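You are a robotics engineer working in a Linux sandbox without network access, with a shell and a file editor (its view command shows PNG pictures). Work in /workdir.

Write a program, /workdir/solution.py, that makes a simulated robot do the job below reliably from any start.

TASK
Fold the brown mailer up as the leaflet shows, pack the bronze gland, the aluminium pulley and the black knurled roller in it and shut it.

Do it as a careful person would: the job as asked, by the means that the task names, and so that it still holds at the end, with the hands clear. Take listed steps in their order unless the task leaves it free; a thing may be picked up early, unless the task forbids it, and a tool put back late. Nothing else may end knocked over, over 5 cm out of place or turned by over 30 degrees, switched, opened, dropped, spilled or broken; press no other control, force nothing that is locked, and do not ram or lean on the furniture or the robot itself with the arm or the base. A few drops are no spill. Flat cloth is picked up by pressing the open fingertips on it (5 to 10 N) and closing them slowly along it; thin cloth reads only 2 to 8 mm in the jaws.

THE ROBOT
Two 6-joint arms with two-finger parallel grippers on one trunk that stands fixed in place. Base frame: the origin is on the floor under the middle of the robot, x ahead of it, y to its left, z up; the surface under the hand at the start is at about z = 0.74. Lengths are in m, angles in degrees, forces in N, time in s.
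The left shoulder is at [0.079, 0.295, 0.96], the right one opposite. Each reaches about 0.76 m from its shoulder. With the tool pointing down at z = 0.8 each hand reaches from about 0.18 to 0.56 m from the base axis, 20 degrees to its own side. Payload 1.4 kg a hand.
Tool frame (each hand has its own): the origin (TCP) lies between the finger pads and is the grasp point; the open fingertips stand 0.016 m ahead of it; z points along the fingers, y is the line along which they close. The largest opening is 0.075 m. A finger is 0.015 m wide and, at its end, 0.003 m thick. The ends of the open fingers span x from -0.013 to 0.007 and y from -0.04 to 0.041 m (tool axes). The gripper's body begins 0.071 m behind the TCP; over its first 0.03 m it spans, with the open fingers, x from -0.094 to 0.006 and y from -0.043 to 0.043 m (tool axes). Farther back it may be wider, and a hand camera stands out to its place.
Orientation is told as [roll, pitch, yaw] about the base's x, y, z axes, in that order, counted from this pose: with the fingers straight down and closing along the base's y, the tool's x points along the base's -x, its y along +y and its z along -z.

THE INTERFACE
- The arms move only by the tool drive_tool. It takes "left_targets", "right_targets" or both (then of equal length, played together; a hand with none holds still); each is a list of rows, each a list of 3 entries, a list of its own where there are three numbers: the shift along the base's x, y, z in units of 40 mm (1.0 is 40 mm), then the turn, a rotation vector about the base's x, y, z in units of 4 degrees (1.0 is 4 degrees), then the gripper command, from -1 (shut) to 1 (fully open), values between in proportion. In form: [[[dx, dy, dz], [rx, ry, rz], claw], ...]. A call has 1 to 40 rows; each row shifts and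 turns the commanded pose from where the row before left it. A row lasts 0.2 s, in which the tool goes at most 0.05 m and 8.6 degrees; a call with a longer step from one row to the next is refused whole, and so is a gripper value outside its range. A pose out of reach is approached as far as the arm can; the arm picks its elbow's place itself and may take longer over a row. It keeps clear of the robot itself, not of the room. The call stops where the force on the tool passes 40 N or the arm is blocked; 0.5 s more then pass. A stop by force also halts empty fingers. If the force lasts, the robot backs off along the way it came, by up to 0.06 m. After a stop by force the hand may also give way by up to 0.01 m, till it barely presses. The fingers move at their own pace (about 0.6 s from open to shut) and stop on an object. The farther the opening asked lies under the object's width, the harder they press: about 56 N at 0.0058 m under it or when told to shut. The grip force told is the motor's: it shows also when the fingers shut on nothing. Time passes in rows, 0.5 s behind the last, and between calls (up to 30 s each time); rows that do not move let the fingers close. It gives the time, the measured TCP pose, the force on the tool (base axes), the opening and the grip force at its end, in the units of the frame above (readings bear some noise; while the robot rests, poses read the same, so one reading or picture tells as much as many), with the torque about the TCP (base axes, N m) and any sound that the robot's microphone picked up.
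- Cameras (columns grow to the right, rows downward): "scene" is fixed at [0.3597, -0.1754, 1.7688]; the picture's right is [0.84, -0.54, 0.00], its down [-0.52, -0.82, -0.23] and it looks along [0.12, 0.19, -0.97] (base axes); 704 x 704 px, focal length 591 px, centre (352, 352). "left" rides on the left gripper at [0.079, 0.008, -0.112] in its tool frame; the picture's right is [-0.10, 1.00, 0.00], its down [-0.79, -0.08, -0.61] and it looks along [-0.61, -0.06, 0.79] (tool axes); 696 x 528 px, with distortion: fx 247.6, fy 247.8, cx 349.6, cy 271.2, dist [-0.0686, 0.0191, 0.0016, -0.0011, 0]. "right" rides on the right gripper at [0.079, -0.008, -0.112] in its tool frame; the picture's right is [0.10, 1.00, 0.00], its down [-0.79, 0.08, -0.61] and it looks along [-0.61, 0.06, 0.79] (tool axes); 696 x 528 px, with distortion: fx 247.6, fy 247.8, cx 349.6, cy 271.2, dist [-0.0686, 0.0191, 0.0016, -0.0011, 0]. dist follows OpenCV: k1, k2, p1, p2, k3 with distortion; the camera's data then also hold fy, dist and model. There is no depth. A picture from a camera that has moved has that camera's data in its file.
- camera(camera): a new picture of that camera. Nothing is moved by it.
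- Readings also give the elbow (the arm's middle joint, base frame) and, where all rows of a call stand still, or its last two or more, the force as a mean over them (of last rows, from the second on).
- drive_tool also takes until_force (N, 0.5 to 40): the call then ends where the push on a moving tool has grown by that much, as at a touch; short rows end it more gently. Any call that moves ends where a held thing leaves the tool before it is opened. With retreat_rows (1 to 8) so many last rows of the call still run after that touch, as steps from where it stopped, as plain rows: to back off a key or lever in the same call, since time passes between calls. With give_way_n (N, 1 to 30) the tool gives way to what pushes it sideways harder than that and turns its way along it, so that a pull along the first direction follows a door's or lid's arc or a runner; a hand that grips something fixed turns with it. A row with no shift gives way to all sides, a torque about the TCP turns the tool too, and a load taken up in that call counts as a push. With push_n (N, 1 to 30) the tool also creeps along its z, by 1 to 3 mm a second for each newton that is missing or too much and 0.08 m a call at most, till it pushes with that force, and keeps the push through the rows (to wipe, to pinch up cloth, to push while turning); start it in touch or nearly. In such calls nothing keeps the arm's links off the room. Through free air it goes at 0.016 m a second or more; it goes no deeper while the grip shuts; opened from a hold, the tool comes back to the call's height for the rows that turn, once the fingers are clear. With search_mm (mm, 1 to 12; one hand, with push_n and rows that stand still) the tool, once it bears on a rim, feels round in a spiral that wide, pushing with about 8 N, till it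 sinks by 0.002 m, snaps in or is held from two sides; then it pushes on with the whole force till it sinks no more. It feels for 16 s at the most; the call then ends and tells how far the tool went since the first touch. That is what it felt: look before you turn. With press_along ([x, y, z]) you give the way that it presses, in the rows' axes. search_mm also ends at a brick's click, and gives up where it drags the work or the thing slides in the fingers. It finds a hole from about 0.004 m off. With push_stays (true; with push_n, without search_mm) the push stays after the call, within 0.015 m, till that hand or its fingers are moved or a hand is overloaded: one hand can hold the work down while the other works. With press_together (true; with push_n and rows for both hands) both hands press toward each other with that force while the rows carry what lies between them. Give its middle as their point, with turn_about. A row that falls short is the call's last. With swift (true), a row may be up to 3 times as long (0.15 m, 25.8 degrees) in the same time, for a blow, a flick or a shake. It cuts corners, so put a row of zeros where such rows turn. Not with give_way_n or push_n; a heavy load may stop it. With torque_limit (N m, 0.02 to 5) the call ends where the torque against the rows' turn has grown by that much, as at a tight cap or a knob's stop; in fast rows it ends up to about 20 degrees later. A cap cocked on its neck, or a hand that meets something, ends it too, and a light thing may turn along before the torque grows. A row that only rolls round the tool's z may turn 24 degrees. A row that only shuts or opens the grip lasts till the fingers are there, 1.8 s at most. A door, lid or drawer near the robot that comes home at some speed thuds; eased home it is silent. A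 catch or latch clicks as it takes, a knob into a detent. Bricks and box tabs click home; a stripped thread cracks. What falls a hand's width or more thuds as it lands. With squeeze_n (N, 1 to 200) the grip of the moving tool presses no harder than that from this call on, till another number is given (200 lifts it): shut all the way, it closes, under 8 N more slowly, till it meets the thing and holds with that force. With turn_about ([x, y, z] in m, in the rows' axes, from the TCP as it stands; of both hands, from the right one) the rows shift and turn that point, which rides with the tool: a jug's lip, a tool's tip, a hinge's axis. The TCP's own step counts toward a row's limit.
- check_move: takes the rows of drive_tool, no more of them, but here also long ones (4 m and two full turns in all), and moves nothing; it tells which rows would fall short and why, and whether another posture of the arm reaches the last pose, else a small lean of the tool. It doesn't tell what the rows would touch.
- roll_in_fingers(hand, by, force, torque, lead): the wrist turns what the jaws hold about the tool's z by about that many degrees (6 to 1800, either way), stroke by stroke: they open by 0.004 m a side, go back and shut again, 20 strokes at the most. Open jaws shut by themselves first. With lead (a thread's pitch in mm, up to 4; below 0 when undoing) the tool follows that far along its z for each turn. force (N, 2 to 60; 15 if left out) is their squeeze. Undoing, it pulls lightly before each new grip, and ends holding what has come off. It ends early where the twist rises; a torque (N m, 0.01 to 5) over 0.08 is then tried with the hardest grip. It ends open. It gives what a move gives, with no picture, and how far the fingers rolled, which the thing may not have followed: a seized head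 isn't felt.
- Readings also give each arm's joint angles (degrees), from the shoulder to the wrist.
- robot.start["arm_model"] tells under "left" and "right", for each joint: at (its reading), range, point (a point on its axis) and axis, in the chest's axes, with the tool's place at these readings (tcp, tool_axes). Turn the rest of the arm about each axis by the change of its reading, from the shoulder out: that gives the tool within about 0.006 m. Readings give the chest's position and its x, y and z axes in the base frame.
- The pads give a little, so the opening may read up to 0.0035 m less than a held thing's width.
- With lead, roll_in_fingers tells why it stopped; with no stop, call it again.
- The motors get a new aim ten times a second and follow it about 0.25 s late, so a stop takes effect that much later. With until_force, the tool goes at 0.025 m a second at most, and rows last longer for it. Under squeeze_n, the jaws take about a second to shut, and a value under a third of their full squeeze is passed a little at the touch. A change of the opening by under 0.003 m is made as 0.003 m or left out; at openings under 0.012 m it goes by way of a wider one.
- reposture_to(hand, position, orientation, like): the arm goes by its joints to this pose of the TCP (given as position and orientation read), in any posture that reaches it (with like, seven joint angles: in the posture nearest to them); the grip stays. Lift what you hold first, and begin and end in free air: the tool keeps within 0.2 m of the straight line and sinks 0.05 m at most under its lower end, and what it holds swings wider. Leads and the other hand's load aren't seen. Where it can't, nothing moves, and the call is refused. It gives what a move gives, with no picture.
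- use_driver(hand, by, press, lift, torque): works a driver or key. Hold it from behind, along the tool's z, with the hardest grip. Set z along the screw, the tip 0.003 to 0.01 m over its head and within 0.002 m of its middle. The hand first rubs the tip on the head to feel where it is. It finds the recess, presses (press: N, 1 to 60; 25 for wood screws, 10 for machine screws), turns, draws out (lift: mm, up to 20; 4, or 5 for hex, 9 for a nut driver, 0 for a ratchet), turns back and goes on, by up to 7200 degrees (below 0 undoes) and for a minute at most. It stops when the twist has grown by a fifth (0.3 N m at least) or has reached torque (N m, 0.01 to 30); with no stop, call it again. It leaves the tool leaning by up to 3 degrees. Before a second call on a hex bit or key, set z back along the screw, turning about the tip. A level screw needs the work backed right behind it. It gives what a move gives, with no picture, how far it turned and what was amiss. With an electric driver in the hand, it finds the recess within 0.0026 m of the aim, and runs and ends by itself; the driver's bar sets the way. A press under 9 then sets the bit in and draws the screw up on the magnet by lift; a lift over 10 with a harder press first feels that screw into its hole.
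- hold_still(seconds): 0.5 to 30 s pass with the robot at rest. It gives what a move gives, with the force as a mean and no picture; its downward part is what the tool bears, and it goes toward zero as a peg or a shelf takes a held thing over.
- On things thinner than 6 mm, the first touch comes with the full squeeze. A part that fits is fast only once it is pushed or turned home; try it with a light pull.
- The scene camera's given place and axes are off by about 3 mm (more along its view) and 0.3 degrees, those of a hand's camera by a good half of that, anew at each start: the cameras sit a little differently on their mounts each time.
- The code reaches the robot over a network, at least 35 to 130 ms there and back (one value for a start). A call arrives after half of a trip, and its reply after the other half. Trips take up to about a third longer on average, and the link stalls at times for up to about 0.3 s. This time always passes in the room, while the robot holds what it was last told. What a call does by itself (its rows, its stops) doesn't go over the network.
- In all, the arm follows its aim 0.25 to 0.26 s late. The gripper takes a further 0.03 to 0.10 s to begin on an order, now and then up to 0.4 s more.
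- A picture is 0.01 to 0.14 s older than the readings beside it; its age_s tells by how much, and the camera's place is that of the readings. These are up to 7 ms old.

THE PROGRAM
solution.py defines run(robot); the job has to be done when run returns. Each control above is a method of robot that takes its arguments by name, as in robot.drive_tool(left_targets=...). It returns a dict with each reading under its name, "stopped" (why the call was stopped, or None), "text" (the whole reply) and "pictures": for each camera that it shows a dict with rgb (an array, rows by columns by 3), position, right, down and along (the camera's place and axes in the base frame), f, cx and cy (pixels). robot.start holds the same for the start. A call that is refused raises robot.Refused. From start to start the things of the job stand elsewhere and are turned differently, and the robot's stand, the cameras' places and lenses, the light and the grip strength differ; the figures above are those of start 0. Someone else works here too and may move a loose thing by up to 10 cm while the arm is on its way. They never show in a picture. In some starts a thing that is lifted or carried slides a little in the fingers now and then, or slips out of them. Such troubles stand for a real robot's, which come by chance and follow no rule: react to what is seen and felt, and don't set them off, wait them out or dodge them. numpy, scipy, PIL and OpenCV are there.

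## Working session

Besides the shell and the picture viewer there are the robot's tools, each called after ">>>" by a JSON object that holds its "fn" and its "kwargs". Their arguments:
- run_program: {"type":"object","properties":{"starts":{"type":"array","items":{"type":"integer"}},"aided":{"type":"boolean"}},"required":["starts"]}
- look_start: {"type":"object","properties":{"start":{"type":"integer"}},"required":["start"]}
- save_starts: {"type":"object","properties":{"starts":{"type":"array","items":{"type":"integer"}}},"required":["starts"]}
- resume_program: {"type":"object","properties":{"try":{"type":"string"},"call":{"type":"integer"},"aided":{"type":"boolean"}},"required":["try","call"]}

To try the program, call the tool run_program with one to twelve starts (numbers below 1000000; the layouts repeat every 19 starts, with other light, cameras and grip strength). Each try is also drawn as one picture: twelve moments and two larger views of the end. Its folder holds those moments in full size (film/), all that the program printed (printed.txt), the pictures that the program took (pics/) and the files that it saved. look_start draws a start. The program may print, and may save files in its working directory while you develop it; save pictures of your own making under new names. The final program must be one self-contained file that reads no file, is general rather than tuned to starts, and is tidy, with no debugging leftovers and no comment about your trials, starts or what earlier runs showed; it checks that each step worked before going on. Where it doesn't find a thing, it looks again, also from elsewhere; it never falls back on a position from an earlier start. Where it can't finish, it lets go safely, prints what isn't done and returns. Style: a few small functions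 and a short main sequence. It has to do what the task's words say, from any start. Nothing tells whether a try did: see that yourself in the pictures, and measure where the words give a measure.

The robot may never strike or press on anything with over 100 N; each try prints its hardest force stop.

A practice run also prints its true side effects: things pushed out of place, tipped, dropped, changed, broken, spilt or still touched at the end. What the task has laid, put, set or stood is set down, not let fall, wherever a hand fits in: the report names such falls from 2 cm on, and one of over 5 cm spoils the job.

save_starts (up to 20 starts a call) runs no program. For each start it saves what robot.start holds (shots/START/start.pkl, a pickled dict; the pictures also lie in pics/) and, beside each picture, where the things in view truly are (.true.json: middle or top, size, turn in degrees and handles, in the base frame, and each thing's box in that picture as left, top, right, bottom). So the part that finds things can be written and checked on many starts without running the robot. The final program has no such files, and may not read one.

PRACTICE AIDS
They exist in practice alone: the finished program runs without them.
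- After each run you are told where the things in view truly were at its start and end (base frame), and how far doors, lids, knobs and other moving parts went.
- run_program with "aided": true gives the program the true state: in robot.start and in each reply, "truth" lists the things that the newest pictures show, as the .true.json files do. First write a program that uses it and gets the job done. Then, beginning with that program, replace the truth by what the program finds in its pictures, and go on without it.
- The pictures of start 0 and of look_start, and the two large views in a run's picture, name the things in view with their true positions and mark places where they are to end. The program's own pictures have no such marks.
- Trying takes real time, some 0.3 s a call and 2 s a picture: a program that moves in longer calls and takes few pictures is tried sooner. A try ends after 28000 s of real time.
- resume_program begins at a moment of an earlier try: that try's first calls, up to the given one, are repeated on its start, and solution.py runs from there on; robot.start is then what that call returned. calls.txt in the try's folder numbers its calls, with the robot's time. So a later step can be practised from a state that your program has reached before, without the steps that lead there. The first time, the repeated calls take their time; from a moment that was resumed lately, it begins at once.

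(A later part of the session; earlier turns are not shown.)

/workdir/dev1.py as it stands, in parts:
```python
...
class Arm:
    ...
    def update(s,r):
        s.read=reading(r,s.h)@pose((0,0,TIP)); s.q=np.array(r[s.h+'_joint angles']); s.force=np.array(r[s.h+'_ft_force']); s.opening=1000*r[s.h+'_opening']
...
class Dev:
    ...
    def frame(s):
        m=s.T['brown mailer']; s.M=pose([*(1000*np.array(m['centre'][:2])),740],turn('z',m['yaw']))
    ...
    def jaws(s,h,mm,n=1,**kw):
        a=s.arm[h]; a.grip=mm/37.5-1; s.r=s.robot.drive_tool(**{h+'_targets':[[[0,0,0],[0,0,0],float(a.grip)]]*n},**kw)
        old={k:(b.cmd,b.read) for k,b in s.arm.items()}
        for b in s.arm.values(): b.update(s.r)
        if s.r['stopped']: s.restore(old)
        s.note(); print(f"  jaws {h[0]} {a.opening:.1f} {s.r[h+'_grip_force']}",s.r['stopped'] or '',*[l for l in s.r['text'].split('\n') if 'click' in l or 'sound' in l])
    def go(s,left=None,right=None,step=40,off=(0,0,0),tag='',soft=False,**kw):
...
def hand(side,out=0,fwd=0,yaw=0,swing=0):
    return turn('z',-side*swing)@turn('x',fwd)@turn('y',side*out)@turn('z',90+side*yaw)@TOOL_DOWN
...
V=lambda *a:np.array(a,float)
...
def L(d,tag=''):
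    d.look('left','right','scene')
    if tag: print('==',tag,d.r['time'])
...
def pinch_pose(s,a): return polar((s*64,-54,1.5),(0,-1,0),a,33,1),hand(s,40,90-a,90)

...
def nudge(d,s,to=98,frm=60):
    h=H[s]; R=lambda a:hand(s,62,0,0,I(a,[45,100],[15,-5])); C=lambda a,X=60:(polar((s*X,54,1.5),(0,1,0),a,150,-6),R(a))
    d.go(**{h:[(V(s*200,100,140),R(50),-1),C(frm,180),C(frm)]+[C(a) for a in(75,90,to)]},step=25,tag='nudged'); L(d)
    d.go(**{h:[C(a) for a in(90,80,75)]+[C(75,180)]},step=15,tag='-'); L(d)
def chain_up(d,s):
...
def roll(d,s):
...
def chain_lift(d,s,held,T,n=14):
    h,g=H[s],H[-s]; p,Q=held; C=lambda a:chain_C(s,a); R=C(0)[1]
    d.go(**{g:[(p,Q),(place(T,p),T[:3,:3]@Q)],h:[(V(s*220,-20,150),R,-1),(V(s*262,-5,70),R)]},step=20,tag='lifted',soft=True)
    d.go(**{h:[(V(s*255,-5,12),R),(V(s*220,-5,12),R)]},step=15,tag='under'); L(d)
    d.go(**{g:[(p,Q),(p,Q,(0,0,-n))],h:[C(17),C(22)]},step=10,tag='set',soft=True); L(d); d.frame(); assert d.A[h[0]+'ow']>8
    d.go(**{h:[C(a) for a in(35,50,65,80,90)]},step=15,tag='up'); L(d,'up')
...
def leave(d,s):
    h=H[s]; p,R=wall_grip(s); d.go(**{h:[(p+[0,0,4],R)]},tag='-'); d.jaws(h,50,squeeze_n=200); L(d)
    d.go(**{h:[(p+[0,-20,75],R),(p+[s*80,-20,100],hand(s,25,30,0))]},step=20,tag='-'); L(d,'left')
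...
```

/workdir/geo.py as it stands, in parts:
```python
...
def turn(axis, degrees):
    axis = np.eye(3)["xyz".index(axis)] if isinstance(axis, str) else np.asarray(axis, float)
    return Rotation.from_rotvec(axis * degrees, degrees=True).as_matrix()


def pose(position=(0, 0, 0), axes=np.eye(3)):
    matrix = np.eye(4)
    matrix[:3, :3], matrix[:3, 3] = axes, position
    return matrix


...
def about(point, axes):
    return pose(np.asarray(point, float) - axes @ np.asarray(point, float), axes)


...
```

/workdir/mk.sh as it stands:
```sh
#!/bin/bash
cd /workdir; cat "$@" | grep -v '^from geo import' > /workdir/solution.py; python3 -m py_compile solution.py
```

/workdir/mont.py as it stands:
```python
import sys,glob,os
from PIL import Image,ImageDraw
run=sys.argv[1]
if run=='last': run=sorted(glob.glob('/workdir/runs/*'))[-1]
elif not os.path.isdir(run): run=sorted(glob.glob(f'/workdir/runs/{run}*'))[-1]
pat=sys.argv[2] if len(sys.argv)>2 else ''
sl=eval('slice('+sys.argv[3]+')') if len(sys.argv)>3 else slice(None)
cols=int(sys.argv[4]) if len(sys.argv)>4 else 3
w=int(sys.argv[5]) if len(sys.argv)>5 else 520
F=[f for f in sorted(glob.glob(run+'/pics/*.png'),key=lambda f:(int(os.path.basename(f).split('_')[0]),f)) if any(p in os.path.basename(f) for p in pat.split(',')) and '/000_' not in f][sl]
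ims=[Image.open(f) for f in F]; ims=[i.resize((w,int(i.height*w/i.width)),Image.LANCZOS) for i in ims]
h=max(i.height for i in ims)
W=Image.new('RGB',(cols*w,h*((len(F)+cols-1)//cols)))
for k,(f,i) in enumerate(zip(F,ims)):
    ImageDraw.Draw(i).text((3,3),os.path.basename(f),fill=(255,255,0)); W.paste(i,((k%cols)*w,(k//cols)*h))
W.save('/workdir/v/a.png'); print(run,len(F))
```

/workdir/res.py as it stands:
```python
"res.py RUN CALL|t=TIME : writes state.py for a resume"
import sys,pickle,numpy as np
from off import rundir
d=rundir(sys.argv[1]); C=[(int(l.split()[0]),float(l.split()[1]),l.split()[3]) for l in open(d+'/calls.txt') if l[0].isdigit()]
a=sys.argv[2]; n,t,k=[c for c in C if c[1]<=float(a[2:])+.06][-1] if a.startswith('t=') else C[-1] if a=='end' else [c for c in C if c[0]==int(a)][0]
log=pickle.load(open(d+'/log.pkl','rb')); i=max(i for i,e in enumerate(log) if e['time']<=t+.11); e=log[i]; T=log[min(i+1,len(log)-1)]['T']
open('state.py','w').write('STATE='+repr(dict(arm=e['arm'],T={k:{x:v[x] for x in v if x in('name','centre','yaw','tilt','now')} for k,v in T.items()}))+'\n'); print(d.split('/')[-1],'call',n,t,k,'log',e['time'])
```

View /workdir/v/a.png

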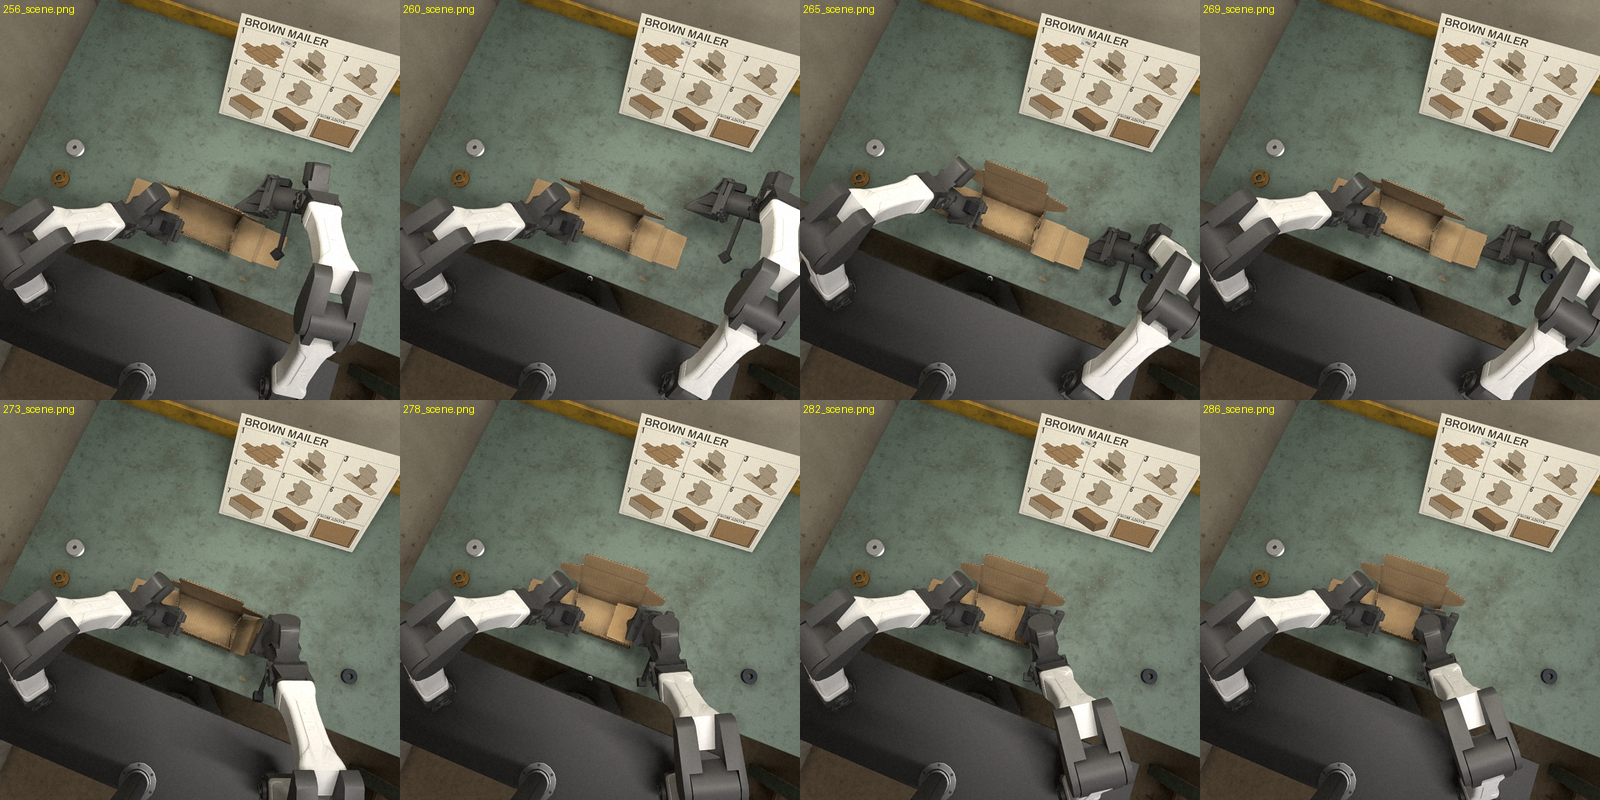

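```bash
cd /workdir
cat > e.py <<'E'
def run(robot):
    d=Dev(robot,10)
    if d.fake: d.T['brown mailer'].update(centre=[.385,.0,.741],yaw=-91); d.frame(); d.go(left=[pinch_pose(-1,84)],right=[(V(170,-60,130),hand(1,30,0,90))])
    L(d); d.frame()
    nudge(d,1,88.5); d.frame()
    chain_lift(d,1,pinch_pose(-1,90),pose((0,0,10))@about((0,54,0),turn('x',-9)@turn('y',-3))); assert d.fake or min(d.A['F'],d.A['B'])>84
    roll(d,1); L(d,'first'); leave(d,1)
E
python3 - <<'E'
s=open('/workdir/dev1.py').read()
s=s.replace("[C(a) for a in(75,90,to)]},step=25,tag='nudged'); L(d)","[C(a) for a in(72,80)]},step=25,tag='-'); d.go(**{h:[(*C(to),V(0,-1,0))]},step=8,tag='nudged'); L(d)").replace("d.go(**{h:[C(a) for a in(90,80,75)]+[C(75,180)]},step=15,tag='-'); L(d)","d.go(**{h:[C(a) for a in(80,75)]+[C(75,180)]},step=15,tag='-'); L(d)")
open('/workdir/dev1.py','w').write(s)
E
python3 res.py 065 t=307.3; ./mk.sh geo.py fit0.py cal.py dev1.py state.py e.py; python3 dry.py 10
```

```text
065_start10 call 217 307.3 drive_tool log 307.3
dry ok 25 calls 47 s
```

>>> {"fn": "resume_program", "kwargs": {"try": "065_start10", "call": 217, "aided": true}}

```text
start 10: the program ran to its end; ended at 366 s after 77 calls; force stops 0; side effects: parts mailer front is still touched; parts mailer left front ear is still touched; picture: runs/066_start10/film.png
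truly, at the start (base frame, m): brown mailer middle [0.371, 0.037, 0.741], turned -101.0 degrees; bronze gland middle [0.336, 0.265, 0.748], turned -47.0 degrees; brown mailer inside top [0.375, 0.036, 0.743], turned -101.0 degrees; aluminium pulley middle [0.535, 0.243, 0.748], turned -148.0 degrees; black knurled roller middle [0.556, -0.235, 0.748], turned 101.0 degrees; brown mailer right outer wall middle [0.346, -0.092, 0.741], turned to -0.0 degrees (shut 90.0, open 0.0); brown mailer left front ear middle [0.31, 0.17, 0.741], turned to -0.0 degrees (shut 90.0, open 0.0); brown mailer right wall top middle [0.339, -0.128, 0.741], turned to 0.0 degrees (shut 90.0, open 0.0); brown mailer left outer wall middle [0.397, 0.166, 0.741], turned to -0.0 degrees (shut 90.0, open 0.0); brown mailer left wall top middle [0.404, 0.201, 0.741], turned to 0.0 degrees (shut 90.0, open 0.0); brown mailer right front ear middle [0.265, -0.064, 0.741], turned to -0.0 degrees (shut 90.0, open 0.0); brown mailer right inner wall middle [0.333, -0.163, 0.741], turned to 0.0 degrees (shut 90.0, open 0.0); brown mailer left inner wall middle [0.41, 0.236, 0.741], turned to 0.0 degrees (shut 90.0, open 0.0); brown mailer right back ear middle [0.433, -0.096, 0.741], turned to 0.0 degrees (shut 90.0, open 0.0); brown mailer left back ear middle [0.478, 0.137, 0.741], turned to 0.0 degrees (shut 90.0, open 0.0); brown mailer front wall middle [0.286, 0.053, 0.741], turned to 0.0 degrees (shut 90.0, open 0.0)
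truly, at the end (base frame, m): brown mailer middle [0.384, -0.008, 0.742], turned -93.0 degrees; bronze gland middle [0.351, 0.442, 0.748], turned -15.0 degrees; brown mailer inside top [0.388, -0.008, 0.743], turned -93.0 degrees; aluminium pulley middle [0.453, 0.438, 0.748], turned -122.0 degrees; black knurled roller middle [0.386, -0.437, 0.748], turned 72.0 degrees; brown mailer left front ear middle [0.337, 0.066, 0.773], turned to 172.0 degrees (shut 90.0, open 0.0); brown mailer front wall middle [0.33, -0.005, 0.775], turned to 89.8 degrees (shut 90.0, open 0.0); brown mailer left back ear middle [0.419, 0.08, 0.773], turned to 102.3 degrees (shut 90.0, open 0.0); brown mailer left outer wall middle [0.391, 0.124, 0.742], turned to 0.6 degrees (shut 90.0, open 0.0); brown mailer right wall top middle [0.377, -0.146, 0.797], turned to 53.0 degrees (shut 90.0, open 0.0); brown mailer right lid wing middle [0.434, -0.122, 0.86], turned to -1.4 degrees (shut 90.0, open 0.0); brown mailer right inner wall middle [0.379, -0.113, 0.807], turned to 63.1 degrees (shut 90.0, open 0.0); brown mailer left wall top middle [0.392, 0.16, 0.742], turned to 0.0 degrees (shut 90.0, open 0.0); brown mailer right outer wall middle [0.378, -0.126, 0.768], turned to 51.6 degrees (shut 90.0, open 0.0); brown mailer back wall middle [0.438, -0.01, 0.775], turned to 90.0 degrees (shut 90.0, open 0.0); brown mailer left lid wing middle [0.445, 0.101, 0.86], turned to 0.0 degrees (shut 90.0, open 0.0)
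truly, parts that move: brown mailer right outer wall turns from 90 (shut) to 0 (open) degrees: -0 at the start, -0.2 to 90.7 on the way, 51.6 at the end; brown mailer left front ear turns from 90 (shut) to 0 (open) degrees: -0 at the start, -0.9 to 172 on the way, 172 at the end; brown mailer right wall top turns from 90 (shut) to 0 (open) degrees: 0 at the start, -0.3 to 97.1 on the way, 53 at the end; brown mailer left outer wall turns from 90 (shut) to 0 (open) degrees: -0 at the start, -0 to 2.9 on the way, 0.6 at the end; brown mailer left wall top turns from 90 (shut) to 0 (open) degrees: 0 at the start, 0 to 0 on the way, 0 at the end; brown mailer right front ear turns from 90 (shut) to 0 (open) degrees: -0 at the start, -0.9 to 172 on the way, 89.7 at the end; brown mailer right inner wall turns from 90 (shut) to 0 (open) degrees: 0 at the start, 0 to 111.7 on the way, 63.1 at the end; brown mailer left inner wall turns from 90 (shut) to 0 (open) degrees: 0 at the start, 0 to 0 on the way, 0 at the end
. -1.] -91.0 tilt 13 B=91 F=86 lbe=102 lfe=172 low=3
set l [-68.3 -53.1  30.3] F[-0.1  1.1 14.8] o6 r [212.7  -8.3  34.2] F[-0.4 -0.7 -1.1] o0
  LOOK [1. 0.] -92.0 tilt 0 B=91 F=90 lbe=102 lfe=172 rfe=103 riw=6 row=14 rwt=7
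up r [107.1  -7.2 115.4] F[0.6 0.4 0.2] o0
  LOOK [ 1. -1.] -93.0 tilt 0 F=90 lbe=102 lfe=172 rbe=102 rfe=103 riw=6 row=82 rwt=7
== up 330.4
90 r [88.2 16.5 58.1] F[-0.2  0.1  4.6] o48
  LOOK [ 1. -1.] -93.0 tilt 0 B=89 F=90 lbe=102 lfe=172 rbe=102 rfe=103 riw=15 rlw=-3 row=86 rwt=92
120 r [76.1 27.  48.2] F[ 3.2 -3.7  4.6] o48
  LOOK [ 1. -1.] -92.0 tilt 0 B=91 F=90 lbe=102 lfe=172 rbe=110 rfe=104 riw=41 rlw=-4 row=91 rwt=79
135 r [75.8 29.  32.7] F[ 2.1 -0.7  2.7] o48
  LOOK [ 1. -1.] -92.0 tilt 0 B=90 F=90 lbe=102 lfe=172 rbe=97 rfe=97 riw=39 rlw=-2 row=90 rwt=97
  jaws r 34.4 1.5 
34 0 r [82.7 31.1 30. ] F[ 1.6  1.1 -0.3] o34
  LOOK [ 0. -1.] -92.0 tilt 0 B=90 F=90 lbe=102 lfe=172 Lid=-1 rfe=94 riw=52 rlw=-2 row=90
  RESTORED stopped in row 1 (right hand): the held thing left the tool; the comma None
  jaws r 18.7 6.0 stopped in row 1 (right hand): the held thing left the tool; the commanded pose is now the measured one
20 0 r [90.8 35.3 30. ] F[ 1.  -2.2  3.3] o19
  LOOK [-1.  1.] -91.0 tilt 0 B=90 F=90 lbe=102 lfe=172 Lid=-1 rfe=90 riw=92 rlw=-2 row=90 rwt=77
  RESTORED stopped in row 1 (right hand): the held thing left the tool; the comma stopped in row 1 (right hand): the held thing left the tool; the commanded pose is now the measured one
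  jaws r 8.6 52.6 stopped in row 1 (right hand): the held thing left the tool; the commanded pose is now the measured one
9 0 r [95.  36.5 30.9] F[ 0.4 -0.6  1.3] o9
  LOOK [-2.  2.] -91.0 tilt 0 B=90 F=90 lbe=102 lfe=172 rbe=90 rfe=90 riw=111 rlw=-2 row=90 rwt=69
  jaws r 8.6 53.2 
9 10 r [93.8 34.6 28.3] F[ 0.3 -2.5 11.5] o8
  LOOK [-2.  2.] -91.0 tilt 0 B=90 F=90 lbe=102 lfe=172 rbe=90 rfe=90 riw=112 rlw=-2 row=90 rwt=68
  jaws r 8.6 28.1 
6 20 r [93.5 31.7 25.5] F[-1.  -1.7 14.8] o9
  LOOK [-2.  2.] -91.0 tilt 0 B=90 F=90 lbe=102 lfe=172 rbe=90 rfe=90 riw=111 rlw=-2 row=90 rwt=69
  LOOK [-2.  3.] -91.0 tilt 0 B=90 F=90 lbe=102 lfe=172 rbe=90 rfe=90 riw=111 rlw=-2 row=90 rwt=69
== first 359.0
  GAP right [-10.9  -0.7 -13.6] [-1.3 -0.9 -0.2]
  jaws r 50.1 0.5 
  LOOK [-2.  3.] -92.0 tilt 0 B=90 F=90 lbe=102 lfe=172 rfe=90 riw=87 rlw=-2 row=88 rwt=70
  GAP right [-7.7  7.6 -7.8] [-4.5 -0.8 -3.4]
  LOOK [-0.  1.] -93.0 tilt 0 B=90 F=90 lbe=102 lfe=172 riw=63 rlw=-1 row=52 rwt=53
== left 365.2
```

```bash
cd /workdir; grep -n "" runs/066_start10/calls.txt | sed -n '258,285p' | cut -c1-150
```

```text
258:258 343.6 s camera
259:259 343.7 s camera
260:260 343.8 s camera
261:261 345.8 s drive_tool
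262:262 347.0 s drive_tool
263:263 348.0 s drive_tool
264:264 348.1 s camera
265:265 348.2 s camera
266:266 348.4 s camera
267:267 350.1 s drive_tool
268:268 351.6 s drive_tool
269:269 352.4 s drive_tool
270:270 352.5 s camera
271:271 352.6 s camera
272:272 352.7 s camera
273:273 353.6 s drive_tool
274:274 355.5 s drive_tool
275:275 355.6 s camera
276:276 355.7 s camera
277:277 355.8 s camera
278:278 357.2 s drive_tool
279:279 359.0 s drive_tool
280:280 359.1 s camera
281:281 359.2 s camera
282:282 359.3 s camera
283:283 359.5 s camera
284:284 359.6 s camera
285:285 359.7 s camera
```

```bash
cd /workdir; cat > e.py <<'E'
def run(robot):
    d=Dev(robot,10); s=1; h='right'; go=lambda *w,**k:d.go(**{h:list(w)},**k)
    if d.fake: d.T['brown mailer'].update(centre=[.385,.0,.741],yaw=-91); d.frame(); d.go(left=[pinch_pose(-1,84)],right=[(V(70,20,50),hand(1,0,46,0))])
    L(d); d.frame(); R=hand(s,0,46,0)
    def P(o,f,z=14): return V(s*(100-o/2),28,z)+R@V(6,0,-87),R,V(-s,0,-f-1e-3),dict(at=(6,0,-87))
    d.jaws(h,22); go(P(22,0,20),P(22,10),step=8,tag='10',soft=True); L(d)
    go(P(22,22),step=8,tag='22',soft=True); L(d)
    d.jaws(h,0,squeeze_n=14); L(d)
    go(P(9,30),step=8,tag='30',soft=True); L(d)
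    d.jaws(h,14); L(d); d.jaws(h,0,squeeze_n=30); L(d); print(d.r['text'])
    leave(d,1)
E
python3 res.py 066 263; ./mk.sh geo.py fit0.py cal.py dev1.py state.py e.py; python3 dry.py 10
```

```text
066_start10 call 263 348.0 drive_tool log 348.0
dry ok 11 calls 17 s
```

>>> {"fn": "resume_program", "kwargs": {"try": "066_start10", "call": 263, "aided": true}}

```text
start 10: the program ran to its end; ended at 366 s after 37 calls; force stops 0; side effects: parts mailer front is still touched; parts mailer left front ear is still touched; picture: runs/067_start10/film.png
truly, at the start (base frame, m): brown mailer middle [0.371, 0.037, 0.741], turned -101.0 degrees; bronze gland middle [0.336, 0.265, 0.748], turned -47.0 degrees; brown mailer inside top [0.375, 0.036, 0.743], turned -101.0 degrees; aluminium pulley middle [0.535, 0.243, 0.748], turned -148.0 degrees; black knurled roller middle [0.556, -0.235, 0.748], turned 101.0 degrees; brown mailer right outer wall middle [0.346, -0.092, 0.741], turned to -0.0 degrees (shut 90.0, open 0.0); brown mailer left front ear middle [0.31, 0.17, 0.741], turned to -0.0 degrees (shut 90.0, open 0.0); brown mailer right wall top middle [0.339, -0.128, 0.741], turned to 0.0 degrees (shut 90.0, open 0.0); brown mailer left outer wall middle [0.397, 0.166, 0.741], turned to -0.0 degrees (shut 90.0, open 0.0); brown mailer left wall top middle [0.404, 0.201, 0.741], turned to 0.0 degrees (shut 90.0, open 0.0); brown mailer right front ear middle [0.265, -0.064, 0.741], turned to -0.0 degrees (shut 90.0, open 0.0); brown mailer right inner wall middle [0.333, -0.163, 0.741], turned to 0.0 degrees (shut 90.0, open 0.0); brown mailer left inner wall middle [0.41, 0.236, 0.741], turned to 0.0 degrees (shut 90.0, open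 0.0); brown mailer right back ear middle [0.433, -0.096, 0.741], turned to 0.0 degrees (shut 90.0, open 0.0); brown mailer left back ear middle [0.478, 0.137, 0.741], turned to 0.0 degrees (shut 90.0, open 0.0); brown mailer front wall middle [0.286, 0.053, 0.741], turned to 0.0 degrees (shut 90.0, open 0.0)
truly, at the end (base frame, m): brown mailer middle [0.384, -0.007, 0.742], turned -91.0 degrees; bronze gland middle [0.351, 0.442, 0.748], turned -15.0 degrees; brown mailer inside top [0.388, -0.007, 0.743], turned -91.0 degrees; aluminium pulley middle [0.453, 0.438, 0.748], turned -122.0 degrees; black knurled roller middle [0.386, -0.437, 0.748], turned 72.0 degrees; brown mailer left front ear middle [0.335, 0.066, 0.773], turned to 172.0 degrees (shut 90.0, open 0.0); brown mailer front wall middle [0.33, -0.005, 0.774], turned to 90.1 degrees (shut 90.0, open 0.0); brown mailer left back ear middle [0.417, 0.082, 0.773], turned to 102.3 degrees (shut 90.0, open 0.0); brown mailer left outer wall middle [0.387, 0.125, 0.742], turned to 0.6 degrees (shut 90.0, open 0.0); brown mailer right lid wing middle [0.437, -0.119, 0.86], turned to -1.5 degrees (shut 90.0, open 0.0); brown mailer right wall top middle [0.382, -0.102, 0.809], turned to 69.4 degrees (shut 90.0, open 0.0); brown mailer left wall top middle [0.388, 0.161, 0.742], turned to 0.0 degrees (shut 90.0, open 0.0); brown mailer right outer wall middle [0.382, -0.105, 0.775], turned to 89.9 degrees (shut 90.0, open 0.0); brown mailer right inner wall middle [0.382, -0.098, 0.777], turned to 109.3 degrees (shut 90.0, open 0.0); brown mailer right front ear middle [0.352, -0.101, 0.773], turned to 89.5 degrees (shut 90.0, open 0.0); brown mailer right back ear middle [0.412, -0.102, 0.773], turned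 to 89.5 degrees (shut 90.0, open 0.0)
truly, parts that move: brown mailer right outer wall turns from 90 (shut) to 0 (open) degrees: -0 at the start, -0 to 90.7 on the way, 89.9 at the end; brown mailer left front ear turns from 90 (shut) to 0 (open) degrees: -0 at the start, -0 to 172 on the way, 172 at the end; brown mailer right wall top turns from 90 (shut) to 0 (open) degrees: 0 at the start, -0.3 to 98.5 on the way, 69.4 at the end; brown mailer left outer wall turns from 90 (shut) to 0 (open) degrees: -0 at the start, -0 to 2.9 on the way, 0.6 at the end; brown mailer left wall top turns from 90 (shut) to 0 (open) degrees: 0 at the start, 0 to 0 on the way, 0 at the end; brown mailer right front ear turns from 90 (shut) to 0 (open) degrees: -0 at the start, -0 to 104.2 on the way, 89.5 at the end; brown mailer right inner wall turns from 90 (shut) to 0 (open) degrees: 0 at the start, 0 to 109.9 on the way, 109.3 at the end; brown mailer left inner wall turns from 90 (shut) to 0 (open) degrees: 0 at the start, 0 to 0 on the way, 0 at the end
  LOOK [-0.  0.] -91.0 tilt 0 B=90 F=90 lbe=102 lfe=172 rbe=90 rfe=90 riw=92 rlw=-2 row=90 rwt=77
  jaws r 21.6 0.7 
10 r [90.4 30.4 21.2] F[-0.3 -2.2 14.9] o22
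  LOOK [-0.  0.] -91.0 tilt 0 B=90 F=90 lbe=102 lfe=172 rfe=89 riw=86 rlw=-2 row=89 rwt=82
22 r [90.1 25.3 16.9] F[-0.8 -1.9 21.9] o22
  LOOK [-0.  0.] -91.0 tilt 0 B=90 F=90 lbe=102 lfe=172 rfe=89 riw=85 rlw=-2 row=89 rwt=82
  jaws r 20.8 11.9 
  LOOK [-0.  0.] -91.0 tilt 0 B=90 F=90 lbe=102 lfe=172 rfe=90 riw=86 rlw=-2 row=89 rwt=82
30 r [91.5 22.2 12.2] F[-3.9  0.  25.9] o20
  LOOK [-0.  0.] -91.0 tilt 0 B=90 F=90 lbe=102 lfe=172 rfe=89 riw=86 rlw=-2 row=89 rwt=82
  jaws r 20.3 8.6 
  LOOK [-0.  0.] -91.0 tilt 0 B=90 F=90 lbe=102 lfe=172 rfe=89 riw=86 rlw=-2 row=89 rwt=82
  jaws r 19.5 29.5 
  LOOK [-0.  0.] -91.0 tilt 0 B=90 F=90 lbe=102 lfe=172 rfe=89 riw=87 rlw=-2 row=89 rwt=81
time: 359.6
left_position: [0.3292, 0.075, 0.7804]
left_orientation: [-3.2, -37.3, -84.9]
left_ft_force: [0.8, -2.2, 12.3]
left_mean force: [0.3, 0.07, 12.44]
left_moment: [0.06, 0.1, 0.07]
left_opening: 0.0064
left_grip_force: 41.6
left_joint angles: [30.2, 23.9, 0.0, 130.0, 5.2, 58.3, -49.7]
left_elbow: [0.1699, 0.2359, 1.2009]
right_position: [0.3889, -0.086, 0.7695]
right_orientation: [-0.6, -48.0, 1.2]
right_ft_force: [0.1, 2.7, 26.5]
right_mean force: [0.85, 1.83, 26.97]
right_moment: [-0.26, 1.87, -0.43]
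right_opening: 0.0195
right_grip_force: 29.5
right_joint angles: [42.3, 28.9, 0.0, 135.8, -24.3, 119.8, 30.5]
right_elbow: [0.169, -0.1999, 1.1908]
right joints allow a turn about the tool's z of: [90.0, -110.0]
chest position: [-0.0005, -0.0001, 0.96]
chest axes: [[1.0, 0.0, 0.0004], [0.0, 1.0, -0.0001], [-0.0004, 0.0001, 1.0]]
  GAP right [-6.4  1.  -7.8] [-1.3 -0.9 -0.2]
  jaws r 50.4 0.0 
  LOOK [-0.  0.] -91.0 tilt 0 B=90 F=90 lbe=102 lfe=172 rbe=90 rfe=90 riw=109 rlw=-2 row=90 rwt=69
  LOOK [-0.  0.] -91.0 tilt 0 F=90 lbe=102 lfe=172 rbe=90 rfe=90 riw=109 rlw=-2 row=90 rwt=69
== left 365.9
```

```bash
cd /workdir; python3 mont.py 067 left,right -4,None 2 696; grep -rn -i "click" runs/067_start10/*.txt | head
```

```text
/workdir/runs/067_start10 4
```

View /workdir/v/a.png

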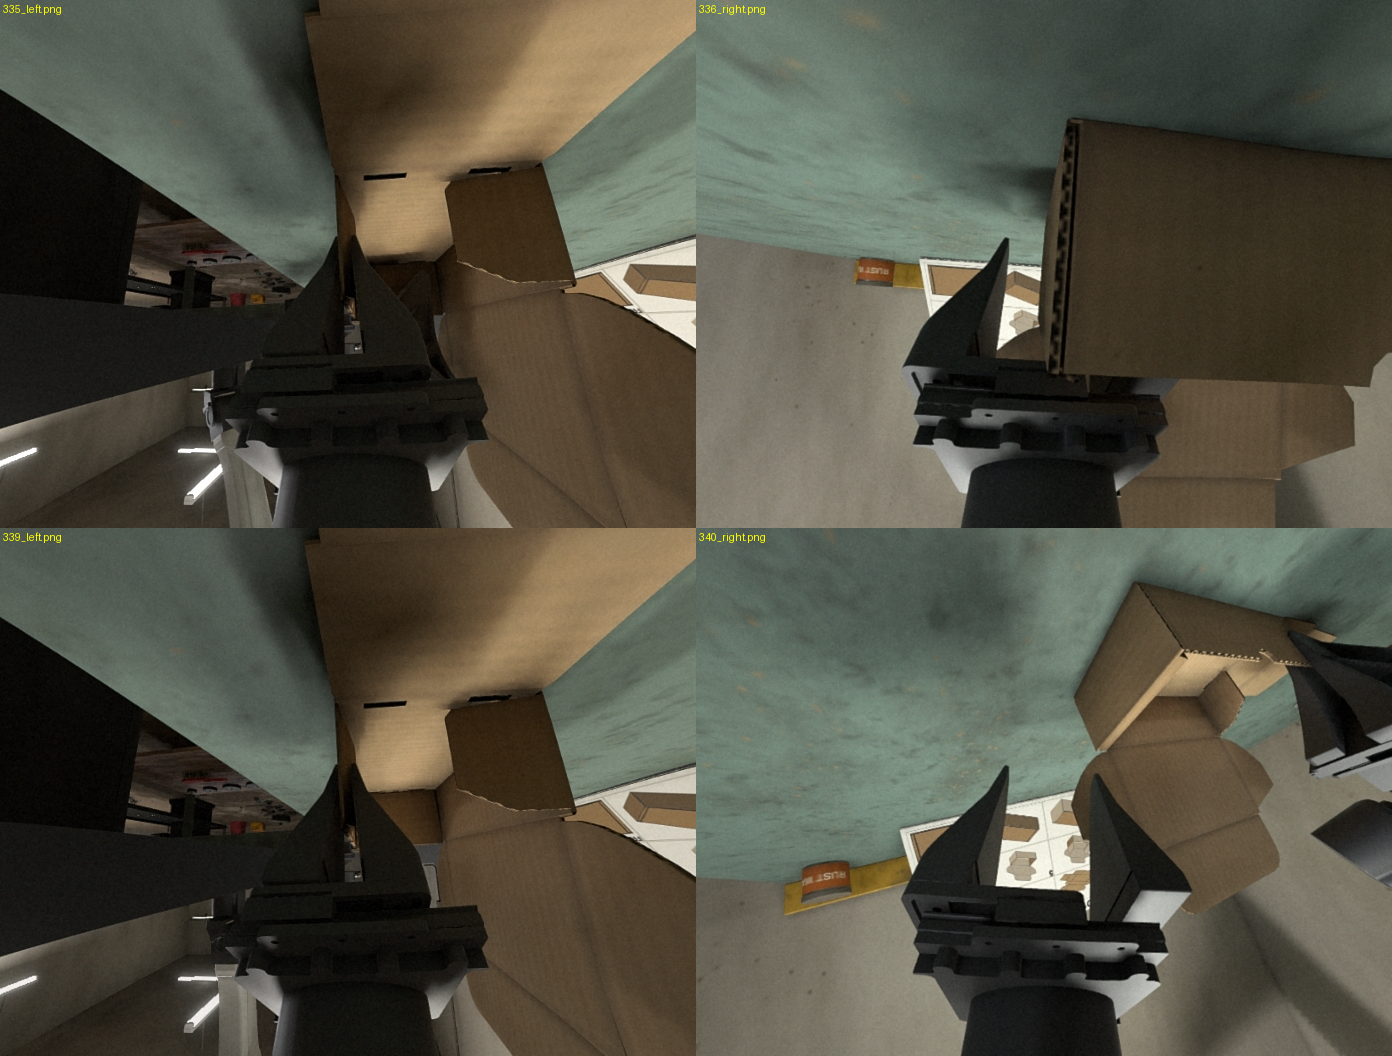

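```bash
cd /workdir; cat > e.py <<'E'
def run(robot):
    d=Dev(robot,10); s=1; h='right'; go=lambda *w,**k:d.go(**{h:list(w)},**k)
    if d.fake: d.T['brown mailer'].update(centre=[.385,.0,.741],yaw=-91); d.frame(); d.go(left=[pinch_pose(-1,84)],right=[(V(70,20,50),hand(1,0,46,0))])
    L(d); d.frame(); R=hand(s,0,46,0)
    def P(f,z=14): return V(s*95,28,z)+R@V(6,0,-87),R,V(0,0,-f-1e-3),dict(at=(6,0,-87))
    go((V(95,15,85),R,-0.2),P(0,22),step=20)
    for f in(6,12,20,30): go(P(f),step=8,tag=f'{f}',soft=True); L(d)
    print([k for k in d.r])
    leave(d,1)
E
python3 res.py 067 end; ./mk.sh geo.py fit0.py cal.py dev1.py state.py e.py; python3 dry.py 10
```

```text
067_start10 call 300 366.3 camera log 365.9
dry ok 9 calls 16 sOFFSET right [-94.1 -65.8 -72.6] [  0.   0. -30.]
```

>>> {"fn": "resume_program", "kwargs": {"try": "067_start10", "call": 300, "aided": true}}

```text
start 10: the program ran to its end; ended at 383 s after 29 calls; force stops 0; side effects: parts mailer front is still touched; parts mailer left front ear is still touched; picture: runs/068_start10/film.png
truly, at the start (base frame, m): brown mailer middle [0.371, 0.037, 0.741], turned -101.0 degrees; bronze gland middle [0.336, 0.265, 0.748], turned -47.0 degrees; brown mailer inside top [0.375, 0.036, 0.743], turned -101.0 degrees; aluminium pulley middle [0.535, 0.243, 0.748], turned -148.0 degrees; black knurled roller middle [0.556, -0.235, 0.748], turned 101.0 degrees; brown mailer right outer wall middle [0.346, -0.092, 0.741], turned to -0.0 degrees (shut 90.0, open 0.0); brown mailer left front ear middle [0.31, 0.17, 0.741], turned to -0.0 degrees (shut 90.0, open 0.0); brown mailer right wall top middle [0.339, -0.128, 0.741], turned to 0.0 degrees (shut 90.0, open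 0.0); brown mailer left outer wall middle [0.397, 0.166, 0.741], turned to -0.0 degrees (shut 90.0, open 0.0); brown mailer left wall top middle [0.404, 0.201, 0.741], turned to 0.0 degrees (shut 90.0, open 0.0); brown mailer right front ear middle [0.265, -0.064, 0.741], turned to -0.0 degrees (shut 90.0, open 0.0); brown mailer right inner wall middle [0.333, -0.163, 0.741], turned to 0.0 degrees (shut 90.0, open 0.0); brown mailer left inner wall middle [0.41, 0.236, 0.741], turned to 0.0 degrees (shut 90.0, open 0.0); brown mailer right back ear middle [0.433, -0.096, 0.741], turned to 0.0 degrees (shut 90.0, open 0.0); brown mailer left back ear middle [0.478, 0.137, 0.741], turned to 0.0 degrees (shut 90.0, open 0.0); brown mailer front wall middle [0.286, 0.053, 0.741], turned to 0.0 degrees (shut 90.0, open 0.0)
truly, at the end (base frame, m): brown mailer middle [0.384, -0.007, 0.742], turned -91.0 degrees; bronze gland middle [0.351, 0.442, 0.748], turned -15.0 degrees; brown mailer inside top [0.388, -0.007, 0.743], turned -91.0 degrees; aluminium pulley middle [0.453, 0.438, 0.748], turned -122.0 degrees; black knurled roller middle [0.386, -0.437, 0.748], turned 72.0 degrees; brown mailer left front ear middle [0.335, 0.066, 0.773], turned to 172.0 degrees (shut 90.0, open 0.0); brown mailer front wall middle [0.33, -0.005, 0.774], turned to 90.1 degrees (shut 90.0, open 0.0); brown mailer left back ear middle [0.417, 0.082, 0.773], turned to 102.3 degrees (shut 90.0, open 0.0); brown mailer left outer wall middle [0.387, 0.125, 0.742], turned to 0.6 degrees (shut 90.0, open 0.0); brown mailer right lid wing middle [0.437, -0.119, 0.86], turned to -1.5 degrees (shut 90.0, open 0.0); brown mailer right wall top middle [0.382, -0.102, 0.809], turned to 69.6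 degrees (shut 90.0, open 0.0); brown mailer left wall top middle [0.388, 0.161, 0.742], turned to 0.0 degrees (shut 90.0, open 0.0); brown mailer right outer wall middle [0.382, -0.105, 0.775], turned to 89.9 degrees (shut 90.0, open 0.0); brown mailer right inner wall middle [0.382, -0.098, 0.777], turned to 108.7 degrees (shut 90.0, open 0.0); brown mailer right front ear middle [0.352, -0.101, 0.773], turned to 89.5 degrees (shut 90.0, open 0.0); brown mailer right back ear middle [0.412, -0.102, 0.773], turned to 89.5 degrees (shut 90.0, open 0.0)
truly, parts that move: brown mailer right outer wall turns from 90 (shut) to 0 (open) degrees: -0 at the start, -0 to 90.2 on the way, 89.9 at the end; brown mailer left front ear turns from 90 (shut) to 0 (open) degrees: -0 at the start, -0 to 172 on the way, 172 at the end; brown mailer right wall top turns from 90 (shut) to 0 (open) degrees: 0 at the start, 0 to 82.3 on the way, 69.6 at the end; brown mailer left outer wall turns from 90 (shut) to 0 (open) degrees: -0 at the start, -0 to 0.6 on the way, 0.6 at the end; brown mailer left wall top turns from 90 (shut) to 0 (open) degrees: 0 at the start, 0 to 0 on the way, 0 at the end; brown mailer right front ear turns from 90 (shut) to 0 (open) degrees: -0 at the start, -0 to 90 on the way, 89.5 at the end; brown mailer right inner wall turns from 90 (shut) to 0 (open) degrees: 0 at the start, 0 to 109.9 on the way, 108.7 at the end; brown mailer left inner wall turns from 90 (shut) to 0 (open) degrees: 0 at the start, 0 to 0 on the way, 0 at the end
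  LOOK [-0.  0.] -91.0 tilt 0 F=90 lbe=102 lfe=172 rbe=90 rfe=90 riw=109 rlw=-2 row=90 rwt=69
 r [97.7 27.9 23.8] F[ 0.4 -2.8  3.2] o30
6 r [96.8 26.9 22.2] F[ 1.7 -7.  16.2] o31
  LOOK [-0.  0.] -91.0 tilt 0 B=90 F=90 lbe=102 lfe=172 rbe=90 rfe=90 riw=109 rlw=-2 row=90 rwt=70
12 r [96.1 25.8 20.9] F[ 1.2 -5.  20.9] o31
  LOOK [-0.  0.] -91.0 tilt 0 B=90 F=90 lbe=102 lfe=172 rbe=90 rfe=90 riw=109 rlw=-2 row=90 rwt=70
20 r [95.  23.7 19.1] F[ 2.5 -4.6 28.6] o31
  LOOK [-0.  0.] -91.0 tilt 0 B=90 F=90 lbe=102 lfe=172 rbe=90 rfe=90 riw=108 rlw=-2 row=90 rwt=70
OFFSET right [-94.7 -64.3 -71.7] [  0.   0. -30.]
30 r [97.  17.5 12. ] F[-0.5 -2.7 30.8] o31
  LOOK [-0.  0.] -91.0 tilt 0 B=90 F=90 lbe=102 lfe=172 rbe=90 rfe=90 riw=108 rlw=-2 row=90 rwt=70
['stopped', 'text', 'time', 'left_position', 'left_orientation', 'left_ft_force', 'left_moment', 'left_opening', 'left_grip_force', 'left_joint angles', 'left_elbow', 'right_position', 'right_orientation', 'right_ft_force', 'right_moment', 'right_opening', 'right_grip_force', 'right_joint angles', 'right_elbow', "right joints allow a turn about the tool's z of", 'chest position', 'chest axes', 'truth', 'pictures']
  jaws r 49.4 0.1 
  LOOK [-0.  0.] -91.0 tilt 0 B=90 F=90 lbe=102 lfe=172 rbe=90 rfe=90 riw=109 rlw=-2 row=90 rwt=70
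  LOOK [-0.  0.] -91.0 tilt 0 F=90 lbe=102 lfe=172 rbe=90 rfe=90 riw=109 rlw=-2 row=90 rwt=70
== left 382.5
```

```bash
cd /workdir; cat > e.py <<'E'
def run(robot):
    d=Dev(robot,10); s=1; h='right'; go=lambda *w,**k:d.go(**{h:list(w)},**k)
    if d.fake: d.T['brown mailer'].update(centre=[.385,.0,.741],yaw=-91); d.frame(); d.go(left=[pinch_pose(-1,84)],right=[(V(70,20,50),hand(1,0,46,0))])
    def S(): L(d); print('   ',d.A['row'],d.A['rwt'],d.A['riw'],[l for l in d.r['text'].split('\n') if 'click' in l or 'sound' in l or 'hear' in l],d.r['right_grip_force'],d.r['right_orientation'])
    L(d); d.frame(); R=hand(s,0,46,0)
    def P(f,z=22): return V(s*94,34,z)+R@V(6,0,-75),R,V(0,0,-f-1e-3),dict(at=(6,0,-75))
    go((V(95,15,85),R,-0.2),P(0,27),step=20)
    d.jaws(h,0,squeeze_n=10); S()
    for f in(6,12,20,30): go(P(f),step=8,tag=f'{f}',soft=True); S()
    leave(d,1); S()
E
./mk.sh geo.py fit0.py cal.py dev1.py state.py e.py; python3 dry.py 10
```

```text
dry ok 10 calls 17 sOFFSET right [-102.4  -68.3  -77.5] [  0.   0. -30.]
```

>>> {"fn": "resume_program", "kwargs": {"try": "067_start10", "call": 300, "aided": true}}

```text
start 10: the program ran to its end; ended at 386 s after 36 calls; force stops 0; side effects: parts mailer front is still touched; parts mailer left front ear is still touched; picture: runs/069_start10/film.png
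truly, at the start (base frame, m): brown mailer middle [0.371, 0.037, 0.741], turned -101.0 degrees; bronze gland middle [0.336, 0.265, 0.748], turned -47.0 degrees; brown mailer inside top [0.375, 0.036, 0.743], turned -101.0 degrees; aluminium pulley middle [0.535, 0.243, 0.748], turned -148.0 degrees; black knurled roller middle [0.556, -0.235, 0.748], turned 101.0 degrees; brown mailer right outer wall middle [0.346, -0.092, 0.741], turned to -0.0 degrees (shut 90.0, open 0.0); brown mailer left front ear middle [0.31, 0.17, 0.741], turned to -0.0 degrees (shut 90.0, open 0.0); brown mailer right wall top middle [0.339, -0.128, 0.741], turned to 0.0 degrees (shut 90.0, open 0.0); brown mailer left outer wall middle [0.397, 0.166, 0.741], turned to -0.0 degrees (shut 90.0, open 0.0); brown mailer left wall top middle [0.404, 0.201, 0.741], turned to 0.0 degrees (shut 90.0, open 0.0); brown mailer right front ear middle [0.265, -0.064, 0.741], turned to -0.0 degrees (shut 90.0, open 0.0); brown mailer right inner wall middle [0.333, -0.163, 0.741], turned to 0.0 degrees (shut 90.0, open 0.0); brown mailer left inner wall middle [0.41, 0.236, 0.741], turned to 0.0 degrees (shut 90.0, open 0.0); brown mailer right back ear middle [0.433, -0.096, 0.741], turned to 0.0 degrees (shut 90.0, open 0.0); brown mailer left back ear middle [0.478, 0.137, 0.741], turned to 0.0 degrees (shut 90.0, open 0.0); brown mailer front wall middle [0.286, 0.053, 0.741], turned to 0.0 degrees (shut 90.0, open 0.0)
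truly, at the end (base frame, m): brown mailer middle [0.384, -0.007, 0.742], turned -92.0 degrees; bronze gland middle [0.351, 0.442, 0.748], turned -15.0 degrees; brown mailer inside top [0.388, -0.007, 0.743], turned -92.0 degrees; aluminium pulley middle [0.453, 0.438, 0.748], turned -122.0 degrees; black knurled roller middle [0.386, -0.437, 0.748], turned 72.0 degrees; brown mailer left front ear middle [0.335, 0.066, 0.773], turned to 172.0 degrees (shut 90.0, open 0.0); brown mailer front wall middle [0.33, -0.005, 0.774], turned to 90.1 degrees (shut 90.0, open 0.0); brown mailer left back ear middle [0.417, 0.082, 0.773], turned to 102.3 degrees (shut 90.0, open 0.0); brown mailer left outer wall middle [0.388, 0.125, 0.742], turned to 0.6 degrees (shut 90.0, open 0.0); brown mailer right lid wing middle [0.436, -0.12, 0.86], turned to -1.4 degrees (shut 90.0, open 0.0); brown mailer right wall top middle [0.381, -0.102, 0.808], turned to 81.9 degrees (shut 90.0, open 0.0); brown mailer left wall top middle [0.389, 0.161, 0.742], turned to 0.0 degrees (shut 90.0, open 0.0); brown mailer right outer wall middle [0.381, -0.105, 0.775], turned to 89.6 degrees (shut 90.0, open 0.0); brown mailer right inner wall middle [0.381, -0.098, 0.776], turned to 97.4 degrees (shut 90.0, open 0.0); brown mailer right front ear middle [0.351, -0.101, 0.773], turned to 89.5 degrees (shut 90.0, open 0.0); brown mailer right back ear middle [0.411, -0.103, 0.773], turned to 89.5 degrees (shut 90.0, open 0.0)
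truly, parts that move: brown mailer right outer wall turns from 90 (shut) to 0 (open) degrees: -0 at the start, -0 to 90.3 on the way, 89.6 at the end; brown mailer left front ear turns from 90 (shut) to 0 (open) degrees: -0 at the start, -0 to 172 on the way, 172 at the end; brown mailer right wall top turns from 90 (shut) to 0 (open) degrees: 0 at the start, 0 to 81.9 on the way, 81.9 at the end; brown mailer left outer wall turns from 90 (shut) to 0 (open) degrees: -0 at the start, -0 to 0.6 on the way, 0.6 at the end; brown mailer left wall top turns from 90 (shut) to 0 (open) degrees: 0 at the start, 0 to 0 on the way, 0 at the end; brown mailer right front ear turns from 90 (shut) to 0 (open) degrees: -0 at the start, -0 to 89.9 on the way, 89.5 at the end; brown mailer right inner wall turns from 90 (shut) to 0 (open) degrees: 0 at the start, 0 to 111.3 on the way, 97.4 at the end; brown mailer left inner wall turns from 90 (shut) to 0 (open) degrees: 0 at the start, 0 to 0 on the way, 0 at the end
  LOOK [-0.  0.] -91.0 tilt 0 F=90 lbe=102 lfe=172 rbe=90 rfe=90 riw=109 rlw=-2 row=90 rwt=69
 r [98.8 32.5 25.7] F[ 0.4 -1.4  1.6] o30
  jaws r 9.1 11.5 
  LOOK [-0.  0.] -91.0 tilt 0 B=90 F=90 lbe=102 lfe=172 rbe=90 rfe=90 riw=111 rlw=-2 row=90 rwt=69
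    90.3 68.7 111.3 [] 11.5 [-3.5, -49.0, 3.1]
6 r [96.2 33.1 24.5] F[ 0.3 -3.4  9.5] o9
  LOOK [-0.  0.] -91.0 tilt 0 B=90 F=90 lbe=102 lfe=172 rbe=90 rfe=90 riw=111 rlw=-2 row=90 rwt=69
    90.3 69.3 110.8 [] 11.6 [-2.9, -49.0, 2.7]
12 r [95.6 31.7 22.5] F[-0.2 -1.2 10.7] o9
  LOOK [-0.  0.] -91.0 tilt 0 B=90 F=90 lbe=102 lfe=172 rbe=90 rfe=90 riw=104 rlw=-2 row=90 rwt=77
    90.3 76.8 103.5 [] 11.9 [-2.7, -48.9, 2.6]
20 r [95.1 29.4 18.3] F[-0.5  2.1 12.6] o9 heard: click, click
  LOOK [-0.  0.] -91.0 tilt 0 B=90 F=90 lbe=102 lfe=172 rbe=90 rfe=90 riw=100 rlw=-2 row=90 rwt=80
    90.2 80.0 100.3 ['heard: click, click'] 11.7 [-2.3, -48.7, 2.5]
OFFSET right [-103.1  -66.9  -76.5] [  0.   0. -30.]
30 r [94.9 24.7 14.3] F[-0.7  2.6 20.5] o9
  LOOK [-0.  0.] -91.0 tilt 0 B=90 F=90 lbe=102 lfe=172 rbe=90 rfe=90 riw=99 rlw=-2 row=90 rwt=81
    90.3 81.4 98.9 [] 11.8 [-2.4, -47.7, 2.8]
  jaws r 49.9 0.0 
  LOOK [-0.  0.] -92.0 tilt 0 B=90 F=90 lbe=102 lfe=172 rbe=90 rfe=90 riw=97 rlw=-1 row=90 rwt=82
  LOOK [-0.  0.] -92.0 tilt 0 F=90 lbe=102 lfe=172 rbe=90 rfe=90 riw=97 rlw=-1 row=90 rwt=82
== left 385.4
  LOOK [-0.  0.] -92.0 tilt 0 F=90 lbe=102 lfe=172 rbe=90 rfe=90 riw=97 rlw=-1 row=90 rwt=82
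    89.6 81.9 97.4 [] 0.1 [21.2, -34.9, 3.0]
```

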